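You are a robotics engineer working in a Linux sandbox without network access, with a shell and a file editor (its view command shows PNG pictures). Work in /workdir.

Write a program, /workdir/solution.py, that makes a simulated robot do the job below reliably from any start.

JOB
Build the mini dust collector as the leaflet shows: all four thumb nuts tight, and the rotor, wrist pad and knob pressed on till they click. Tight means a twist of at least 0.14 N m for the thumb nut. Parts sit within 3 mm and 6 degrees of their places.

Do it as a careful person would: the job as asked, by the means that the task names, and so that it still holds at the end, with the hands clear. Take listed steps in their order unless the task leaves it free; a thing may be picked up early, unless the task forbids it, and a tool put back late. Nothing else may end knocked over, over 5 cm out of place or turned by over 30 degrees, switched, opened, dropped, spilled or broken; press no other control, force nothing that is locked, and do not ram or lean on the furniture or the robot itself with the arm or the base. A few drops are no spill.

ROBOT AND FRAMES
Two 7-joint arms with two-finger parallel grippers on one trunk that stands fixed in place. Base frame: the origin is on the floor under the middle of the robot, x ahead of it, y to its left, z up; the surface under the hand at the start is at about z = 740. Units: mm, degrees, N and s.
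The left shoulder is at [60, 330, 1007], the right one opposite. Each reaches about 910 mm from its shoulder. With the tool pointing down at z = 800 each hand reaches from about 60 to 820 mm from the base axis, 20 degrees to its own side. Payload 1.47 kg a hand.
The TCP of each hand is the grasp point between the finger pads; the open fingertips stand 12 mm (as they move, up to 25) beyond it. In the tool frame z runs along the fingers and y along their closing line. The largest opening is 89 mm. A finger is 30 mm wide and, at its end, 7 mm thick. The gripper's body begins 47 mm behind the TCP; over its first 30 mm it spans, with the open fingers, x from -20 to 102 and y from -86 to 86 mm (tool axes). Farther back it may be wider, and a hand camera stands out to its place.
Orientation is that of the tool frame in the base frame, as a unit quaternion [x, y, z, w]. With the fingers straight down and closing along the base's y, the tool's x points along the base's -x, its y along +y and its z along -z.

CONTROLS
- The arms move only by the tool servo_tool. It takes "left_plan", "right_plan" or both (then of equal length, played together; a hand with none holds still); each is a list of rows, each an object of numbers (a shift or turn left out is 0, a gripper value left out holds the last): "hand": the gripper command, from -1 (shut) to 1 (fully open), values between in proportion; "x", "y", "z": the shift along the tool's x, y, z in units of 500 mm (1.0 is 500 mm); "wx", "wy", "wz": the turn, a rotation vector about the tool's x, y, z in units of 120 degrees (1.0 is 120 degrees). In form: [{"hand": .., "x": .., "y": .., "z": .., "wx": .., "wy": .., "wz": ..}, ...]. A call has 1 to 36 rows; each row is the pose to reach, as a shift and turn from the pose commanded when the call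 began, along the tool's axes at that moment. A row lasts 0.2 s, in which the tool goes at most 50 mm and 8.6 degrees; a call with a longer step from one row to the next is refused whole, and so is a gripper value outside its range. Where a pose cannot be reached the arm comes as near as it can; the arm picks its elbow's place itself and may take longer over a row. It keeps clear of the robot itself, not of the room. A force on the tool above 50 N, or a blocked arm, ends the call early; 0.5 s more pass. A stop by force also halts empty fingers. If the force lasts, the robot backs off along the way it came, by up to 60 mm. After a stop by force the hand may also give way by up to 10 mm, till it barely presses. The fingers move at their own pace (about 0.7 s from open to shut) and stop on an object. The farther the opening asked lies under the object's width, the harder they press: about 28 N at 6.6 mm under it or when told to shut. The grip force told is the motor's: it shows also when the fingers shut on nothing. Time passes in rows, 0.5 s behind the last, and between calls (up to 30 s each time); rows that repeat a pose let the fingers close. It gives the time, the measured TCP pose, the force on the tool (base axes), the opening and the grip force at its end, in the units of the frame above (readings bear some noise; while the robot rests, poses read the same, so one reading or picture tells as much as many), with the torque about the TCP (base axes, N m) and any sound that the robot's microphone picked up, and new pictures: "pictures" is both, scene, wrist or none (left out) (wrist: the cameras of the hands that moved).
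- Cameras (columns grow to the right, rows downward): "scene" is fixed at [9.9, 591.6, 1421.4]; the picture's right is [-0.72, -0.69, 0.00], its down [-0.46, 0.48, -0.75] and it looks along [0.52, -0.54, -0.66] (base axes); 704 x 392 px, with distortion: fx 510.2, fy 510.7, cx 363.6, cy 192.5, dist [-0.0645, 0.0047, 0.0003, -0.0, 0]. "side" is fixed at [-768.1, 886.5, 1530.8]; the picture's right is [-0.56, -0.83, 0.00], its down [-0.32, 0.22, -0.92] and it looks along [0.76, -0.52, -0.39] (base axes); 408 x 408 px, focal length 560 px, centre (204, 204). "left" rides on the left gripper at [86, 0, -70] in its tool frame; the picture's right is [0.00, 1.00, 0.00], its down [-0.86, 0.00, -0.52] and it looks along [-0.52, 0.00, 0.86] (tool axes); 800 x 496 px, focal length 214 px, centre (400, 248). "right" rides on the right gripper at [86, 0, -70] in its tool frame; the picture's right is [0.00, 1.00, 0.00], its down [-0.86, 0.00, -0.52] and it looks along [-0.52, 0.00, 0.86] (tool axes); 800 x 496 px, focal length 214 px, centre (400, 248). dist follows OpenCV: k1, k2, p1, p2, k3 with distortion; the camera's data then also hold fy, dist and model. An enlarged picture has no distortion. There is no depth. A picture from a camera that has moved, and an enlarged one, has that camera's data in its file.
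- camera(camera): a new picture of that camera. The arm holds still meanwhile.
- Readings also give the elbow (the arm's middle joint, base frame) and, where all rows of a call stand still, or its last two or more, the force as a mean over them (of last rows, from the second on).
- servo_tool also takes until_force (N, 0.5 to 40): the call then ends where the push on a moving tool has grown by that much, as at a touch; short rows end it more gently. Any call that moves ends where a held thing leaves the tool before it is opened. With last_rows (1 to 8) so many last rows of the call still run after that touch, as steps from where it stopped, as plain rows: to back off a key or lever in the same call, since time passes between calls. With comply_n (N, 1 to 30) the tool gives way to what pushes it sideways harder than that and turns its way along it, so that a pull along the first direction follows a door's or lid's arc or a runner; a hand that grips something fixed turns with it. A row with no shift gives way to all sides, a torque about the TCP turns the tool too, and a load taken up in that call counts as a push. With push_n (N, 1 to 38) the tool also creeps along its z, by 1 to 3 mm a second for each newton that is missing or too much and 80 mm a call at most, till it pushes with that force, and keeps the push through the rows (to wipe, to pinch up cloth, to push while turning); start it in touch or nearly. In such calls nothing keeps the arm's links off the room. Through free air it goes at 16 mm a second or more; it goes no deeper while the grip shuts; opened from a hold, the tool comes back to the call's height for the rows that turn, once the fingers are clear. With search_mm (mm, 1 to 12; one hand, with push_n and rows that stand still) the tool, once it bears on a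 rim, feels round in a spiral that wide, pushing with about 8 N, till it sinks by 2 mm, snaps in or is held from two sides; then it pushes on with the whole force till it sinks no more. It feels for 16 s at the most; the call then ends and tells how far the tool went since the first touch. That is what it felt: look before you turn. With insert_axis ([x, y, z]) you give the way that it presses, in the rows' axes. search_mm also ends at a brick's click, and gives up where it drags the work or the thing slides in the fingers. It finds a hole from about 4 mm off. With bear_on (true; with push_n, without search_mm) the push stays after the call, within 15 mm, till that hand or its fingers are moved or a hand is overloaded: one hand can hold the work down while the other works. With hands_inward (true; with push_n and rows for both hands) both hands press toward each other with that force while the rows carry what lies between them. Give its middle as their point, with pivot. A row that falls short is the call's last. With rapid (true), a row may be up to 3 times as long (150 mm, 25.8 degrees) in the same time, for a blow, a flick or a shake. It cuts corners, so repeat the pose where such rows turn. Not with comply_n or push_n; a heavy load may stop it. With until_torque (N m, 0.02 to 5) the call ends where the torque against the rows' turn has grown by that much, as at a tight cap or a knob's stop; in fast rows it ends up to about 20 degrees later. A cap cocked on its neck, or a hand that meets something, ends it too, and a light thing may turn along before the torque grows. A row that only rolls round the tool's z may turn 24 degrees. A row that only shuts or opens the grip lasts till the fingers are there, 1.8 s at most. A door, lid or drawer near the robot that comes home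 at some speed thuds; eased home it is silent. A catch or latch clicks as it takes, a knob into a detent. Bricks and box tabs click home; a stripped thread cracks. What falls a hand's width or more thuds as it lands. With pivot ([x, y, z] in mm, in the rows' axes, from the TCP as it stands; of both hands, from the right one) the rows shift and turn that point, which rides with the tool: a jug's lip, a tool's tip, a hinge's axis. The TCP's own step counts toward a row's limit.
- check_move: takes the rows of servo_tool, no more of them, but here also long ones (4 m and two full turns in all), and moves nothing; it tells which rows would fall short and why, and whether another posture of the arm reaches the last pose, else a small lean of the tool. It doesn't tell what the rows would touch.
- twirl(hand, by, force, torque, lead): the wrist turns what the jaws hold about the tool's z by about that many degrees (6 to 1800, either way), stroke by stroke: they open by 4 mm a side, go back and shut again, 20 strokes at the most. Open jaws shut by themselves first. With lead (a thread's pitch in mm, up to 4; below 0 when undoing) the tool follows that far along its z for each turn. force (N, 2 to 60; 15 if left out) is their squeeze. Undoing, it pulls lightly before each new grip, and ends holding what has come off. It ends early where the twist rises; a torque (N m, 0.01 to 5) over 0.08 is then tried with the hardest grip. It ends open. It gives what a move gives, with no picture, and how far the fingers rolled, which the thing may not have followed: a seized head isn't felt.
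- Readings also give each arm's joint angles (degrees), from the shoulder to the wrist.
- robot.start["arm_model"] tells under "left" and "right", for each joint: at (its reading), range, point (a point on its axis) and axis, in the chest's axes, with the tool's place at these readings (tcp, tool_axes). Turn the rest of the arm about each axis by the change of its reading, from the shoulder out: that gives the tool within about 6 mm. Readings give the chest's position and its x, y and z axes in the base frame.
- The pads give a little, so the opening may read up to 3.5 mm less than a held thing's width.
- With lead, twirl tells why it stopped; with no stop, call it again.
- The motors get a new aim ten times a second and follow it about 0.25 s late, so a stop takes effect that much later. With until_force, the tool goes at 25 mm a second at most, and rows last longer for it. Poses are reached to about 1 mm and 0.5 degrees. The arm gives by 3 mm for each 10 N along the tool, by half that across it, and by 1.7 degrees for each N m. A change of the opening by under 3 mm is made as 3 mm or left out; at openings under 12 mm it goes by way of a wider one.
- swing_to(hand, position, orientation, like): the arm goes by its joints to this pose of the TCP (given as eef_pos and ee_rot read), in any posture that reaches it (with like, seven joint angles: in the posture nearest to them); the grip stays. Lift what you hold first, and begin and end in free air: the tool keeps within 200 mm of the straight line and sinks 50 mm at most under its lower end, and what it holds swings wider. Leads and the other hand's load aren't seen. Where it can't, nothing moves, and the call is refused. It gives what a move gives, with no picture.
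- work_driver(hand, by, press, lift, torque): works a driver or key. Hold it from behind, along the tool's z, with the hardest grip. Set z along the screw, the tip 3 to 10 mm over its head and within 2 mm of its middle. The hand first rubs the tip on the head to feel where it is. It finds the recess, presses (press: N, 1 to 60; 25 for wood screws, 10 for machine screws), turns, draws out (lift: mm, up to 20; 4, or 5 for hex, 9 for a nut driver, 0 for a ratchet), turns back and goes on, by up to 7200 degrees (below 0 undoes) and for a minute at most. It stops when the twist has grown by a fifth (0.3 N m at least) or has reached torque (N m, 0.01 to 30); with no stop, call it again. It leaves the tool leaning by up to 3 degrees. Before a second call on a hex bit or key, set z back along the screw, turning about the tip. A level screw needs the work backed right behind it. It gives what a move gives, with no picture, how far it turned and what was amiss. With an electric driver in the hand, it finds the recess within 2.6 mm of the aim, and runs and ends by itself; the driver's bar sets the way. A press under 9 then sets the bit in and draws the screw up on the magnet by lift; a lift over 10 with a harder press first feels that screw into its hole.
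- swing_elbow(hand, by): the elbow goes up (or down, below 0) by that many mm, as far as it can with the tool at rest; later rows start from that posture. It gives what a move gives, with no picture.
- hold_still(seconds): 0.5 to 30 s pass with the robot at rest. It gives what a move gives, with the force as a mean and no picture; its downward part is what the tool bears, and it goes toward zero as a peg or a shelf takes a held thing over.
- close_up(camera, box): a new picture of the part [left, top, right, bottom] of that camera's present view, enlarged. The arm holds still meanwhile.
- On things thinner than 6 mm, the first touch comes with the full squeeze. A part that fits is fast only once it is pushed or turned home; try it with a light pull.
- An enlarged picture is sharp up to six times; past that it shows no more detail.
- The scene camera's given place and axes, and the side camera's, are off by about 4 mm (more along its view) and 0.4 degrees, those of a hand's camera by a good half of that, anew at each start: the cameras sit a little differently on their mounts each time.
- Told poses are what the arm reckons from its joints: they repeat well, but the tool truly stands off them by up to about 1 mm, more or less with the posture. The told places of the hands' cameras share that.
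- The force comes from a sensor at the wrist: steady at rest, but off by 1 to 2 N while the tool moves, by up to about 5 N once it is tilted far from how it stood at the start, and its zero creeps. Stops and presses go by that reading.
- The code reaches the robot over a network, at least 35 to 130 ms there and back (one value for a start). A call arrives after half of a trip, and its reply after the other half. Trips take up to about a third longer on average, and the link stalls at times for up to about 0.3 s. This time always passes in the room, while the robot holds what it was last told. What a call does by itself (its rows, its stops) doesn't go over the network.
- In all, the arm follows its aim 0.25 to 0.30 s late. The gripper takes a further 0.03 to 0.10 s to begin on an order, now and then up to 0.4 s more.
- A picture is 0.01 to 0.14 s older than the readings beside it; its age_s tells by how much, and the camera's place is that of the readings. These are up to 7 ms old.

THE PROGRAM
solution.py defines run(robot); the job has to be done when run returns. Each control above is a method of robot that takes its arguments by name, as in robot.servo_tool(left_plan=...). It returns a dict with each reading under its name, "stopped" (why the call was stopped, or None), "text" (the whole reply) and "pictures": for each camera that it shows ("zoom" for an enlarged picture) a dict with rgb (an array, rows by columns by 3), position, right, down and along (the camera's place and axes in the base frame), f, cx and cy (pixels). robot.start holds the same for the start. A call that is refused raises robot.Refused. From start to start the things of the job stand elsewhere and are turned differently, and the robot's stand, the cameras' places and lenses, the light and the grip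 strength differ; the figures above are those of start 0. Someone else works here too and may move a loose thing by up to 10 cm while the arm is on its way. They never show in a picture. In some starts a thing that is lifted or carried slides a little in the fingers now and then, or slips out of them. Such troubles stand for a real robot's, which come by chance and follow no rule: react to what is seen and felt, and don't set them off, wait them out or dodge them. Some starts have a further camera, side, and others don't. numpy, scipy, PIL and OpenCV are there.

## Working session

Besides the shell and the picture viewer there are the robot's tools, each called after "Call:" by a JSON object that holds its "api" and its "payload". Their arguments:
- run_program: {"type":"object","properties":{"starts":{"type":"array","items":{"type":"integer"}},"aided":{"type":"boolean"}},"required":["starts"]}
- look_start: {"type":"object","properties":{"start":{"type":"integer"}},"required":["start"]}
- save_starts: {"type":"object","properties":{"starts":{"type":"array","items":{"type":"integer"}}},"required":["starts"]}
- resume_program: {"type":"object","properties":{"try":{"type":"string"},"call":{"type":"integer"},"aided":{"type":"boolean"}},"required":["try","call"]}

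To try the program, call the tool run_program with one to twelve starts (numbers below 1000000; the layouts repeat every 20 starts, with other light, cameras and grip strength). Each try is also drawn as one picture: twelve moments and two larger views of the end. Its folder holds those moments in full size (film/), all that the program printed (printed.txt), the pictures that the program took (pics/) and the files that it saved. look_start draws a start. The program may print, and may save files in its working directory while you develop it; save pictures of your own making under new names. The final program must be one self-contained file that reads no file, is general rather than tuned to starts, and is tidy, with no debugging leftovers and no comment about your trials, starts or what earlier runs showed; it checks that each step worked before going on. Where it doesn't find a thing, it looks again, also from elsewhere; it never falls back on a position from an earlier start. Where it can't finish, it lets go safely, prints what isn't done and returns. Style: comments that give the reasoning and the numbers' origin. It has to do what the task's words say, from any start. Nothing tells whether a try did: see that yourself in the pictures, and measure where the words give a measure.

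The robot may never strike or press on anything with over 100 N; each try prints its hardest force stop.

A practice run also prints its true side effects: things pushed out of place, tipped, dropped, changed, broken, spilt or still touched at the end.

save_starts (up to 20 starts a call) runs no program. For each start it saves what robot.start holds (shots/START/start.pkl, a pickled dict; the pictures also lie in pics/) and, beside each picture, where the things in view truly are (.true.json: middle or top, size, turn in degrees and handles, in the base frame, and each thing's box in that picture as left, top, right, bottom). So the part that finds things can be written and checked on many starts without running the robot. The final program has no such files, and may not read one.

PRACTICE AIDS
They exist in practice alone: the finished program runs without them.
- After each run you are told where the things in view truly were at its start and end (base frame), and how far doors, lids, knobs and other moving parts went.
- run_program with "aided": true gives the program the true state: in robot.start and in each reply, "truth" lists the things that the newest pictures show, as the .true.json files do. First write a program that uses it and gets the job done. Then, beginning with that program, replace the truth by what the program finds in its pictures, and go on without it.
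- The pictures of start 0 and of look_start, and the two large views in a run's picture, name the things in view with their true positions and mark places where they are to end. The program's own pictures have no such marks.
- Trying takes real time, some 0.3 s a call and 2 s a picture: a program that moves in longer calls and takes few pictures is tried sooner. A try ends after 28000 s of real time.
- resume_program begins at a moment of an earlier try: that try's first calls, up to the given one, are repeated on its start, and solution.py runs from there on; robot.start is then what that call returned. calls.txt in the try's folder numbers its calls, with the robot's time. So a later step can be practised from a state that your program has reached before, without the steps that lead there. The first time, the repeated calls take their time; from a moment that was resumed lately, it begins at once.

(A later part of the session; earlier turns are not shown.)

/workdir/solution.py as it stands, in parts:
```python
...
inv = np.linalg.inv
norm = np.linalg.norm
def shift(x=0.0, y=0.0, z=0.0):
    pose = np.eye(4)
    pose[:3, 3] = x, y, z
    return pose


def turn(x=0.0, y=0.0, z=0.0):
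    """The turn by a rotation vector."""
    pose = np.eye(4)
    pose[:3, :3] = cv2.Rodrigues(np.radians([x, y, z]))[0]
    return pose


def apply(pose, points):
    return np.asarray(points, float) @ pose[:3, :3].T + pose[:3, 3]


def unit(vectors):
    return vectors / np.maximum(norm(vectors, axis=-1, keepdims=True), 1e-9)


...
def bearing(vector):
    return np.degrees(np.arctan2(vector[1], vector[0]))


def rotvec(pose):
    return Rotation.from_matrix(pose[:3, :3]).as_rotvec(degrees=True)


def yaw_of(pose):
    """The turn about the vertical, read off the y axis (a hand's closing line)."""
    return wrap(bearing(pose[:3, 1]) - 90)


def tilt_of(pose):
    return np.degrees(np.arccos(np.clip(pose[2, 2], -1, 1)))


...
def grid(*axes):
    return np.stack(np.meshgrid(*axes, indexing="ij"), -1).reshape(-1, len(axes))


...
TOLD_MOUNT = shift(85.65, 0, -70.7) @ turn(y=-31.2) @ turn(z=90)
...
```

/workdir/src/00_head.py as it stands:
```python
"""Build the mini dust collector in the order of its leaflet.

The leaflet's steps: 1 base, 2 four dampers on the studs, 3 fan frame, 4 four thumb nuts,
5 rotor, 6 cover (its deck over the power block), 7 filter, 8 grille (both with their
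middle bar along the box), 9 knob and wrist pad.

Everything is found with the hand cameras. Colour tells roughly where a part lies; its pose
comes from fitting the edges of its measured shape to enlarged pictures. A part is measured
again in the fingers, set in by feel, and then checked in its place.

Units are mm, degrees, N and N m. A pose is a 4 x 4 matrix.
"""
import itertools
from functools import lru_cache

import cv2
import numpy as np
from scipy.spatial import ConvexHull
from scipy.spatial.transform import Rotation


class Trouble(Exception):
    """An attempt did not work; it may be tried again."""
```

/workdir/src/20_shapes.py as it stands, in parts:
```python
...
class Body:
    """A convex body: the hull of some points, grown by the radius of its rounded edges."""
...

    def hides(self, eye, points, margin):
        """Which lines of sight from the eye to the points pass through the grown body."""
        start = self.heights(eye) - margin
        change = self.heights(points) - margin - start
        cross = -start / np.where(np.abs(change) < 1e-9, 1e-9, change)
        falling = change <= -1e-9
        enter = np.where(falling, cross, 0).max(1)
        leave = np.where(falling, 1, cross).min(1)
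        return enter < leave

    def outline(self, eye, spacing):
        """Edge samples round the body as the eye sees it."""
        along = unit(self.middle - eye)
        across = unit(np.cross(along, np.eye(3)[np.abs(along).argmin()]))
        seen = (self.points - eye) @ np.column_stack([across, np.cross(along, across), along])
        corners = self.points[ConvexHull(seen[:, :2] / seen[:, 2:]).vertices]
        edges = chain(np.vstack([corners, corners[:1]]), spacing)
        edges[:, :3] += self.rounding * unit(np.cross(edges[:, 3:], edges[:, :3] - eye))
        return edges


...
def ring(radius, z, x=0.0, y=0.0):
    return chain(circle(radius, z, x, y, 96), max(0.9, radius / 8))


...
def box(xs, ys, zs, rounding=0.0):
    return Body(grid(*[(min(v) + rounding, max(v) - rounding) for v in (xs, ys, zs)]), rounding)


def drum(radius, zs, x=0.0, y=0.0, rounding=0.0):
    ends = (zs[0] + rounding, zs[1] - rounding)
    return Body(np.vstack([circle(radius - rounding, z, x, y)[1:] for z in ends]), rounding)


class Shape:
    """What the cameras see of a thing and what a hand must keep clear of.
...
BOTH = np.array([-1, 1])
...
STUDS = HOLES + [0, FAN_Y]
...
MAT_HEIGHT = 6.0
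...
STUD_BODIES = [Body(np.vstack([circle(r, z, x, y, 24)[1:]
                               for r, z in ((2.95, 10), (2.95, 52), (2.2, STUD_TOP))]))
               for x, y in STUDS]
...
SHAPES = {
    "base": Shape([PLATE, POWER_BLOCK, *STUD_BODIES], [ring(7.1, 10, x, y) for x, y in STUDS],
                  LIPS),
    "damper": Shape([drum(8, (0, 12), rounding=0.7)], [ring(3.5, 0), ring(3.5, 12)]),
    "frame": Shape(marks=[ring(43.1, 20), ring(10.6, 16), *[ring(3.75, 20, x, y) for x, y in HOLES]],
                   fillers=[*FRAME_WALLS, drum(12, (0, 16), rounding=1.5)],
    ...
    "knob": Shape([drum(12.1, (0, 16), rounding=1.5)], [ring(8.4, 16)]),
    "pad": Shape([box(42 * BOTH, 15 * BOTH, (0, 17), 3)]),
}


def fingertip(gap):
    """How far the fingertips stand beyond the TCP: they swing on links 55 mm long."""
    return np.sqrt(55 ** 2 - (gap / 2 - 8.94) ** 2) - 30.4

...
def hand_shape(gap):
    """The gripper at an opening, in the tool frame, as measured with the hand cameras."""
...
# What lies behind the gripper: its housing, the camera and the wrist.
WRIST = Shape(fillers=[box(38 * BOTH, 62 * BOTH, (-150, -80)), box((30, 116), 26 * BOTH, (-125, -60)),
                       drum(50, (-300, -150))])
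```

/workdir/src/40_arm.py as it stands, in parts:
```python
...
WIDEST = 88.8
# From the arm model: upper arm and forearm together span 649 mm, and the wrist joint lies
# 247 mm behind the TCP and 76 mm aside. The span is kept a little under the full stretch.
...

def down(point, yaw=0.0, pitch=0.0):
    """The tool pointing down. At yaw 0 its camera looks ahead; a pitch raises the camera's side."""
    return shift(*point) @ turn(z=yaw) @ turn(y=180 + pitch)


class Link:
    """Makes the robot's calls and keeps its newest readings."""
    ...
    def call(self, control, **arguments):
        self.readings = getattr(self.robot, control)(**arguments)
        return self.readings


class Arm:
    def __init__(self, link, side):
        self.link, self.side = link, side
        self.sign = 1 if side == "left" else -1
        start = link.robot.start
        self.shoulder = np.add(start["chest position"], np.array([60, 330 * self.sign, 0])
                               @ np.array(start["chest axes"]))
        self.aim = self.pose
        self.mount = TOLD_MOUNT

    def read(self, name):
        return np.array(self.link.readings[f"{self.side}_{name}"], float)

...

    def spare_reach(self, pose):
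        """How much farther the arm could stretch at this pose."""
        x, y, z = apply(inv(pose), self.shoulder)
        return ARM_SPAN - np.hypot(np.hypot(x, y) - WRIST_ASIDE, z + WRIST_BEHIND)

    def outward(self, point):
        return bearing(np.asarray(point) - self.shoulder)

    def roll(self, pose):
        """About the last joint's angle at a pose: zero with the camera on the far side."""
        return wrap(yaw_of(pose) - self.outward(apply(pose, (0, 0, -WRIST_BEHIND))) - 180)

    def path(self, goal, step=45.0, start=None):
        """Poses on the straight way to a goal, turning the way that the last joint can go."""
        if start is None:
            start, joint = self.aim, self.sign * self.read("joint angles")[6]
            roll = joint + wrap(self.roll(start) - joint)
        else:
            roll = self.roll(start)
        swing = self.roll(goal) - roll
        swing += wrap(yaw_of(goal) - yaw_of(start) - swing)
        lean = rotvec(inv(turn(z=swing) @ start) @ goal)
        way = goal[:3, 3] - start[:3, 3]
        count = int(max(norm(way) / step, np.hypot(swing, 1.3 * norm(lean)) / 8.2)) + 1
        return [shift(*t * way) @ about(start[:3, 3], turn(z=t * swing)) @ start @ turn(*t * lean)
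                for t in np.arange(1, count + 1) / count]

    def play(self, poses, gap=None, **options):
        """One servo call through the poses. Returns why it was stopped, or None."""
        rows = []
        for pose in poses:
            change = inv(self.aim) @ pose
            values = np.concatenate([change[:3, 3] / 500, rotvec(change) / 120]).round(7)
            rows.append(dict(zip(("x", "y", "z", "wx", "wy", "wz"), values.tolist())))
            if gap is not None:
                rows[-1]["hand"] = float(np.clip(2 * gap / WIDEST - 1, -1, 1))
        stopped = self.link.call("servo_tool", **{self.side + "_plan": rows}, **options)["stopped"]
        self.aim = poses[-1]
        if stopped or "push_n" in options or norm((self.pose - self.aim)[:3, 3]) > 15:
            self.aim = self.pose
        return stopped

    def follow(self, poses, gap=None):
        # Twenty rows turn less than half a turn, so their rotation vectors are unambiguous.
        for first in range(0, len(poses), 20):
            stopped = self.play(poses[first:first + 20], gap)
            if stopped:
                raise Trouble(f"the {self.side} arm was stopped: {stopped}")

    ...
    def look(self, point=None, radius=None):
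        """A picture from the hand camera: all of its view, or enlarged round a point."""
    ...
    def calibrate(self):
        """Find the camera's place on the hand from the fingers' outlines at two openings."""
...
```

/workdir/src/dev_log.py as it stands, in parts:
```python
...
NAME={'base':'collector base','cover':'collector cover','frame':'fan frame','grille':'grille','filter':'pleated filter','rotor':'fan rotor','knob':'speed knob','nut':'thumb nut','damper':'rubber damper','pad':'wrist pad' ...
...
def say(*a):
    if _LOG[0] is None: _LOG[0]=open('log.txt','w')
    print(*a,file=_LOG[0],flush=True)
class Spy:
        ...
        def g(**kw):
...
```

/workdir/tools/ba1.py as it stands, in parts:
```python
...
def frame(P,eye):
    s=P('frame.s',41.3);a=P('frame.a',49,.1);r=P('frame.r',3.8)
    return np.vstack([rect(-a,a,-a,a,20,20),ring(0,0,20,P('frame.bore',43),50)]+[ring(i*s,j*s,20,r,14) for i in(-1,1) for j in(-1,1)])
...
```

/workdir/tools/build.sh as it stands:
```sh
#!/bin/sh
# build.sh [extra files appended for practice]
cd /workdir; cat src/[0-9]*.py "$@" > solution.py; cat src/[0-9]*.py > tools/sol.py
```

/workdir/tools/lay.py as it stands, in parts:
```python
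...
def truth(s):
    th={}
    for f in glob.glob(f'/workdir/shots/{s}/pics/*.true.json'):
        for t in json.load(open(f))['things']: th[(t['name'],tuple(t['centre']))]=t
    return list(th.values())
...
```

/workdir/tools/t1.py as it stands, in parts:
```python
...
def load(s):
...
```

```bash
cd /workdir && python3 - <<'E'
p='src/20_shapes.py'
s=open(p).read()
s=s.replace('''    def outline(self, eye, spacing):''','''    def surface(self, spacing=6.0):
        """Points spread over the body's surface."""
        low, high = self.points.min(0) - self.rounding, self.points.max(0) + self.rounding
        points = grid(*[np.linspace(a, b, int((b - a) / spacing) + 2) for a, b in zip(low, high)])
        height = self.heights(points).max(1)
        return np.vstack([self.points, points[(height < 0.1) & (height > -0.7 * spacing)]])

    def outline(self, eye, spacing):''')
s=s.replace('''    def hides(self, eye, points, margin):
        hidden = np''','''    @cached_property
    def surface(self):
        return np.vstack([body.surface() for body in self.solids])

    def hides(self, eye, points, margin):
        hidden = np''')
s=s.replace('''[ring(7.1, 10, x, y) for x, y in STUDS]''','''[ring(7.1, 12, x, y) for x, y in STUDS]''').replace("((2.95, 10), (2.95, 52)","((2.95, 12), (2.95, 52)")
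s=s.replace('''    "pad": Shape([box(42 * BOTH, 15 * BOTH, (0, 17), 3)]),
''','''    "pad": Shape([box(42 * BOTH, 15 * BOTH, (0, 17), 3)]),
    # An A3 sheet that leans back by 30 degrees on a flat foot; y points to its back.
    "leaflet": Shape(fillers=[Body([(x, b, z) for x in (-210, 210) for b in (y, y + 15)
                                    for z in (0, 1 + 1.73 * b)]) for y in range(0, 150, 15)],
                     skins=[Body([(x, y, z) for x in (-211, 211)
                                  for y, z in ((-3, 0), (0, 2), (150, 260), (153, 260))])]),
''')
s=s.replace('''WRIST = Shape(fillers=[box(38 * BOTH, 62 * BOTH, (-150, -80)), box((30, 116), 26 * BOTH, (-125, -60)),
                       drum(50, (-300, -150))])''','''WRIST = Shape(fillers=[box(38 * BOTH, 62 * BOTH, (-150, -80)), drum(50, (-300, -150)),
                       box((30, 116), 26 * BOTH, (-125, -60))])''')
open(p,'w').write(s)
p='src/00_head.py'
s=open(p).read()
s=s.replace("from functools import lru_cache","from functools import cached_property, lru_cache")
open(p,'w').write(s)

p='src/40_arm.py'
s=open(p).read()
a=s.index("    def spare_reach"); b=s.index("    def path(")
s=s[:a]+'''    def outward(self, point):
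        return bearing(np.asarray(point) - self.shoulder)

    def posture(self, pose):
        """With the elbow up: the span to the wrist, the wrist's bend (as a sine) and its roll."""
        axis = pose[:3, 2]
        behind = apply(pose, (0, 0, -WRIST_BEHIND)) - self.shoulder
        forearm = unit(behind)
        for _ in range(3):
            aside = unit(forearm - axis * (axis @ forearm))
            wrist = behind - WRIST_ASIDE * aside
            span = norm(wrist)
            cosine = (FOREARM ** 2 + span ** 2 - UPPER_ARM ** 2) / (2 * FOREARM * span)
            slope = np.arcsin(wrist[2] / span) - np.arccos(min(cosine, 1)) - FOREARM_CRANK
            out = unit(wrist[:2])
            forearm = np.append(out * np.cos(slope), np.sin(slope))
        bend = axis @ np.append(out * np.sin(slope), -np.cos(slope))
        return span, bend, bearing(aside @ pose[:3, :3])

    def roll(self, pose):
        """About the last joint's angle at a pose: zero with the camera on the far side."""
        return self.posture(pose)[2]

    def strain(self, pose):
        """0 for an easy pose, growing toward the arm's limits, and infinite beyond them."""
        span, bend, roll = self.posture(pose)
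        if not 175 < span < ARM_SPAN or bend < 0.1 or abs(roll) > WIDEST_ROLL:
            return np.inf
        return max(0, span - ARM_SPAN + 30) / 30 + max(0, abs(roll) - WIDEST_ROLL + 30) / 60

'''+s[b:]
a=s.index("# From the arm model"); b=s.index("def down(")
s=s[:a]+'''# From the arm model. The wrist joint lies behind the TCP and to one side of the tool's axis.
UPPER_ARM, FOREARM, FOREARM_CRANK = 297.7, 351.2, np.radians(12.7)
WRIST_BEHIND, WRIST_ASIDE = 247.0, 76.0
# Planned poses keep 12 mm from the full stretch, and 25 degrees from the last joint's limit.
ARM_SPAN, WIDEST_ROLL = UPPER_ARM + FOREARM - 12, 150


'''+s[b:]
s=s.replace('''        self.aim = poses[-1]
        if stopped or "push_n" in options or norm((self.pose - self.aim)[:3, 3]) > 15:
            self.aim = self.pose
        return stopped
''','''        # The commanded pose isn't told; readings scatter round it, so it's drawn halfway to them.
        miss = inv(poses[-1]) @ self.pose
        if not stopped and "push_n" not in options and max(norm(miss[:3, 3]), norm(rotvec(miss))) > 8:
            stopped = "it fell short"
        self.aim = poses[-1] @ shift(*miss[:3, 3] / 2) @ turn(*rotvec(miss) / 2)
        if stopped or "push_n" in options:
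            self.aim = self.pose
        return stopped
''')
s=s.replace("count = int(max(norm(way) / step, np.hypot(swing, 1.3 * norm(lean)) / 8.2)) + 1","count = int(max(norm(way) / step, np.hypot(swing, 1.3 * norm(lean)) / 8)) + 1")
s=s.replace('''        for first in range(0, len(poses), 20):
            stopped = self.play(poses[first:first + 20], gap)
''','''        for first in range(0, len(poses), 20):
            stopped = self.play(self.path(poses[first]) + poses[first + 1:first + 20], gap)
''')
s=s.replace('''        self.mount = TOLD_MOUNT

''','''        self.mount = TOLD_MOUNT
        self.load = self.hold = None

''')
s=s.replace('''    def outward(self, point):''','''    def surface(self, gap):
        """Points on the hand and on what it holds, in the tool frame."""
        held = [apply(self.hold, self.load.shape.surface)] if self.load else []
        return np.vstack([hand_shape(round(gap)).surface, WRIST.surface, *held])

    def outward(self, point):''')
open(p,'w').write(s)
E
cat > src/50_scene.py <<'E'


# ---------------------------------------------------------------- what is on the table

TABLE = 740.0
# The map covers all that the arms can reach, and the leaflet, in cells of 1 mm.
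MAP_CORNER, MAP_SIZE = np.array([150, -850]), np.array([950, 1600])


class Thing:
    def __init__(self, kind, pose):
        self.kind, self.shape, self.pose = kind, SHAPES[kind], pose
        self.built_in = False

    @property
    def middle(self):
        return apply(self.pose, self.shape.middle)


def disc(radius):
    return cv2.getStructuringElement(cv2.MORPH_ELLIPSE, (2 * round(radius) + 1,) * 2)


def paint(image, points, value):
    """Fill the hull of some points on the map."""
    corners = np.round(np.asarray(points)[:, 1::-1] - MAP_CORNER[::-1]).astype(np.int32)
    cv2.fillConvexPoly(image, cv2.convexHull(corners), value)


class Relief:
    """A map of heights over the table, to keep the hands clear of things."""

    def __init__(self, mats, things):
        heights = np.uint8(mats * MAT_HEIGHT)
        bodies = [apply(thing.pose, body.points + body.rounding * np.sign(body.points - body.middle))
                  for thing in things for body in thing.shape.solids]
        for points in sorted(bodies, key=lambda p: p[:, 2].max()):
            paint(heights, points, int(np.clip(round(points[:, 2].max() - TABLE), 0, 255)))
        self.widened = {0: heights}

    def headroom(self, points, margin):
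        """How far the points stay above everything that lies within a margin of them sideways."""
        if margin not in self.widened:
            self.widened[margin] = cv2.dilate(self.widened[0], disc(margin))
        cells = np.clip(np.round(points[:, :2] - MAP_CORNER), 0, MAP_SIZE - 1).astype(int)
        return (points[:, 2] - TABLE - self.widened[margin][cells[:, 0], cells[:, 1]]).min()


class Scene:
    def __init__(self):
        self.things = []
        self.mats = np.zeros(MAP_SIZE, bool)

    def of_kind(self, kind):
        return [thing for thing in self.things if thing.kind == kind]

    def relief(self, without=None):
        return Relief(self.mats, [thing for thing in self.things if thing is not without])
E
cat > src/60_motion.py <<'E'


# ---------------------------------------------------------------- moving among the things

# Someone may have moved a loose thing, so an empty hand stays above the tallest (the cover,
# 80 mm). A load stays just above the lower ones (the rotor, 34 mm): it has less far to fall.
EMPTY_HEIGHT, CARRY_HEIGHT = TABLE + 88, TABLE + 38


def raised(pose, by):
    return shift(z=by) @ pose


def upright(pose):
    """A strongly pitched hand is straightened to travel, which keeps the wrist from flipping."""
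    return pose if tilt_of(pose) > 150 else down(pose[:3, 3], yaw_of(pose))


def travel(scene, arm, goal, gap=None):
    """Take a hand to a pose in free air, by the lowest of a few ways round the things."""
    relief, start = scene.relief(arm.load), arm.aim
    points = arm.surface(arm.gap)
    if gap is not None:
        points = np.vstack([points, hand_shape(round(gap)).surface])
    first, last = upright(start), upright(goal)
    halfway = (start[:3, 3] + goal[:3, 3]) / 2
    best = (np.inf, None)
    for spot in (None, start[:3, 3], goal[:3, 3], halfway - [120, 0, 0], halfway - [240, 0, 0]):
        turning = [] if spot is None else [shift(*spot - p[:3, 3]) @ p for p in (first, last)]
        poses = [start]
        for stop in (first, *turning, last, goal):
            if not np.allclose(stop, poses[-1]):
                poses += arm.path(stop, 22, poses[-1] if len(poses) > 1 else None)
        heights = []
        for pose in poses:
            placed = apply(pose, points)
            spare = min(relief.headroom(placed, 14) - 8,
                        placed[:, 2].min() - (CARRY_HEIGHT if arm.load else EMPTY_HEIGHT))
            heights.append(pose[2, 3] - (spare if arm.load else min(spare, 0)))
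        # The arm cuts corners, so it rises a step early and sinks a step late.
        heights = [max(heights[max(i - 1, 0):i + 2]) for i in range(len(poses))]
        poses = [raised(pose, z - pose[2, 3]) for pose, z in zip(poses, heights)]
        beyond = max(0, max(arm.posture(pose)[0] for pose in poses) - ARM_SPAN)
        cost = max(heights) + len(poses) + 30 * beyond
        if cost < best[0]:
            best = (cost, poses)
    rows = [start]
    for pose in (*best[1], goal):
        for row in arm.path(pose, 25, rows[-1]):
            # An empty hand may take two short steps in one row.
            joined = inv(rows[-2]) @ row if len(rows) > 1 and not arm.load else None
            if joined is not None and norm(joined[:3, 3]) < 48 and norm(rotvec(joined)) < 8 and \
                    unit((row - rows[-1])[:3, 3]) @ unit((rows[-1] - rows[-2])[:3, 3]) > 0.9:
                rows.pop()
            rows.append(row)
    arm.follow(rows[1:] + [goal], gap)


def viewpoints(scene, arm, point, radius):
    """Two poses side by side whose camera sees round a point past the fingers, and their cost."""
    relief, points = scene.relief(), arm.surface(WIDEST)
    distance = max(175, 2.1 * radius)
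    choices = []
    for yaw, (slant, pitch) in itertools.product(range(0, 360, 20),
                                                 ((18, 0), (30, -10), (45, -22), (5, 20))):
        eye = distance * np.array([-np.sin(np.radians(slant)), 0, np.cos(np.radians(slant))])
        poses = [down(apply(shift(*point) @ turn(z=yaw), eye + [0, side * 0.33 * distance, 0]), yaw, pitch)
                 @ shift(*-TOLD_MOUNT[:3, 3]) for side in BOTH]
        cost = sum(map(arm.strain, poses)) + abs(pitch) / 6
        if np.isfinite(cost):
            choices.append((cost + abs(arm.roll(poses[0]) - arm.roll(arm.aim)) / 200, poses))
    for cost, poses in sorted(choices, key=lambda choice: choice[0]):
        if all(relief.headroom(apply(pose, points), 14) > 8 for pose in poses):
            return cost, sorted(poses, key=lambda pose: norm((pose - arm.aim)[:3, 3]))
    return np.inf, []
E
cat > src/ex4.py <<'E'
def truth_scene(truth):
    sc=Scene()
    for k,n in NAME.items():
        for t in truth:
            if t['name']==n: sc.things.append(Thing(k,shift(*t['centre'])@turn(z=t['yaw'])@shift(*-SHAPES[k].middle)))
    return sc
def explore(robot):
    sc=truth_scene(robot.start['truth']); L=Link(robot); a=Arm(L,'left'); b=Arm(L,'right')
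    c=sc.of_kind('base')[0].middle
    for y in(-60,60): sc.things.append(Thing('leaflet',shift(c[0]+110,c[1]+y,740)@turn(z=-90)))
    def park(m):
        p=(330,m.sign*450,1000); return down(p,m.outward(p)-m.sign*60)
    for m in(a,b): travel(sc,m,park(m)); say('cal',m.calibrate())
    for m in(a,b):
        for x,y in((430,420),(470,200),(430,0)):
            p=(x,m.sign*y-50,1000); travel(sc,m,down(p,m.outward(p)-m.sign*35),WIDEST); say('SURVEY'); m.look()
        ts=[t for t in sc.things if t.kind!='leaflet' and (t.kind in('base','cover','filter','grille'))==(m is b)]
        while ts:
            t=min(ts,key=lambda t:norm(t.middle-m.aim[:3,3])); ts.remove(t); r=max(65,t.shape.radius+20)
            cost,ps=viewpoints(sc,m,t.middle,r)
            for p in ps: travel(sc,m,p); say('SCAN',t.kind,*t.middle,round(cost,2)); m.look(t.middle,r)
        travel(sc,m,park(m))
    r=L.call('swing_to',hand='right',position=[330,-450,1000],orientation=Rotation.from_matrix(park(b)[:3,:3]).as_quat().tolist(),like=[-24,-20,0,130,0,70,120]); say(r['right_joint angles'])
E
sh tools/build.sh src/dev_log.py src/ex4.py
cat > tools/fake.py <<'E'
"""kinematic stand-in for the robot: checks rows, no physics"""
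import sys,pickle,numpy as np,os,time
sys.path.insert(0,'/workdir/tools')
from lay import truth
from scipy.spatial.transform import Rotation as R
class Fake:
    class Refused(Exception): pass
    def __init__(s,n):
        s.start=pickle.load(open(f'/workdir/shots/{n}/start.pkl','rb'));s.start['truth']=truth(n);s.r={k:v for k,v in s.start.items() if k!='pictures'};s.r['pictures']={}
    def servo_tool(s,**kw):
        h='left' if 'left_plan' in kw else 'right';rows=kw[h+'_plan'];assert len(rows)<=36
        p0=np.array(s.r[h+'_eef_pos']);R0=R.from_quat(s.r[h+'_ee_rot']);p,Q=p0,R0;q=list(s.r[h+'_joint angles']);sg=1 if h=='left' else -1
        for w in rows:
            p1=p0+R0.apply([w[k]*500 for k in'xyz']);Q1=R0*R.from_rotvec([w['w'+k]*120 for k in'xyz'],degrees=True);d=(Q.inv()*Q1).as_rotvec(degrees=True)
            if np.linalg.norm(p1-p)>50 or np.linalg.norm(d)>(24 if np.linalg.norm(p1-p)+np.linalg.norm(d[:2])<1e-3 else 8.6): raise s.Refused(f'step {p1-p} {d}')
            p,Q=p1,Q1
            if 'hand' in w: s.r[h+'_finger_gap']=(w['hand']+1)*44.4
            o=Q.inv().apply((p-[60,330*sg,0])*[1,1,0]);a=sg*np.degrees(np.arctan2(o[1],o[0]));q[6]+=(a-q[6]+180)%360-180
            if abs(q[6])>178: print('q7',q[6])
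        s.r=dict(s.r);s.r.update({h+'_eef_pos':list(p.round(2)),h+'_ee_rot':list(Q.as_quat()),h+'_joint angles':q,'time_s':round(s.r['time_s']+.6+.2*len(rows),1)});return s.r
    def camera(s,camera): return {'pictures':{camera:s.start['pictures'][camera]}}
    def close_up(s,camera,box): return {'pictures':{'zoom':s.start['pictures'][camera]}}
    def swing_to(s,**k): return s.r
if __name__=='__main__':
    os.chdir('/tmp');g={};exec(open('/workdir/solution.py').read(),g);g['mount_from_fingers']=lambda v:(g['TOLD_MOUNT'],1)
    for n in sys.argv[1:]:
        t=time.time();f=Fake(int(n));g['run'](f);print(n,f.r['time_s'],round(time.time()-t,1))
E
python3 tools/fake.py 1 17 16 19; grep SCAN /tmp/log.txt | awk '{print $2,$NF}' | uniq | tr '\n' ' '
```

```text
1 97.6 2.6
17 118.4 2.7
16 114.8 2.8
19 105.8 2.7
rotor 0.18 damper 0.02 nut 0.0 pad 0.0 knob 0.02 nut 0.03 damper 0.02 damper 0.08 damper 0.04 nut 0.08 nut 0.01 frame 0.0 base 0.4 cover 0.08 filter 0.01 grille 0.04 rotor 0.2 frame 0.56 nut 0.05 nut 0.02 nut 0.03 damper 0.03 damper 0.04 damper 0.01 damper 0.05 nut 0.05 knob 0.06 pad 0.99 cover 0.81 grille 0.09 filter 0.03 base 3.36 rotor 0.13 frame 0.45 damper 0.04 damper 0.02 damper 0.03 damper 0.05 nut 0.04 nut 0.05 nut 0.02 nut 0.0 knob 0.04 pad 0.05 base 0.7 cover 0.01 grille 3.36 filter 0.05 rotor 0.18 damper 0.03 damper 0.02 nut 0.04 damper 0.01 nut 0.03 frame 0.05 pad 0.17 knob 0.07 nut 0.01 damper 0.01 nut 0.0 base 0.22 cover 0.0 filter 0.05 grille 0.02 
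```

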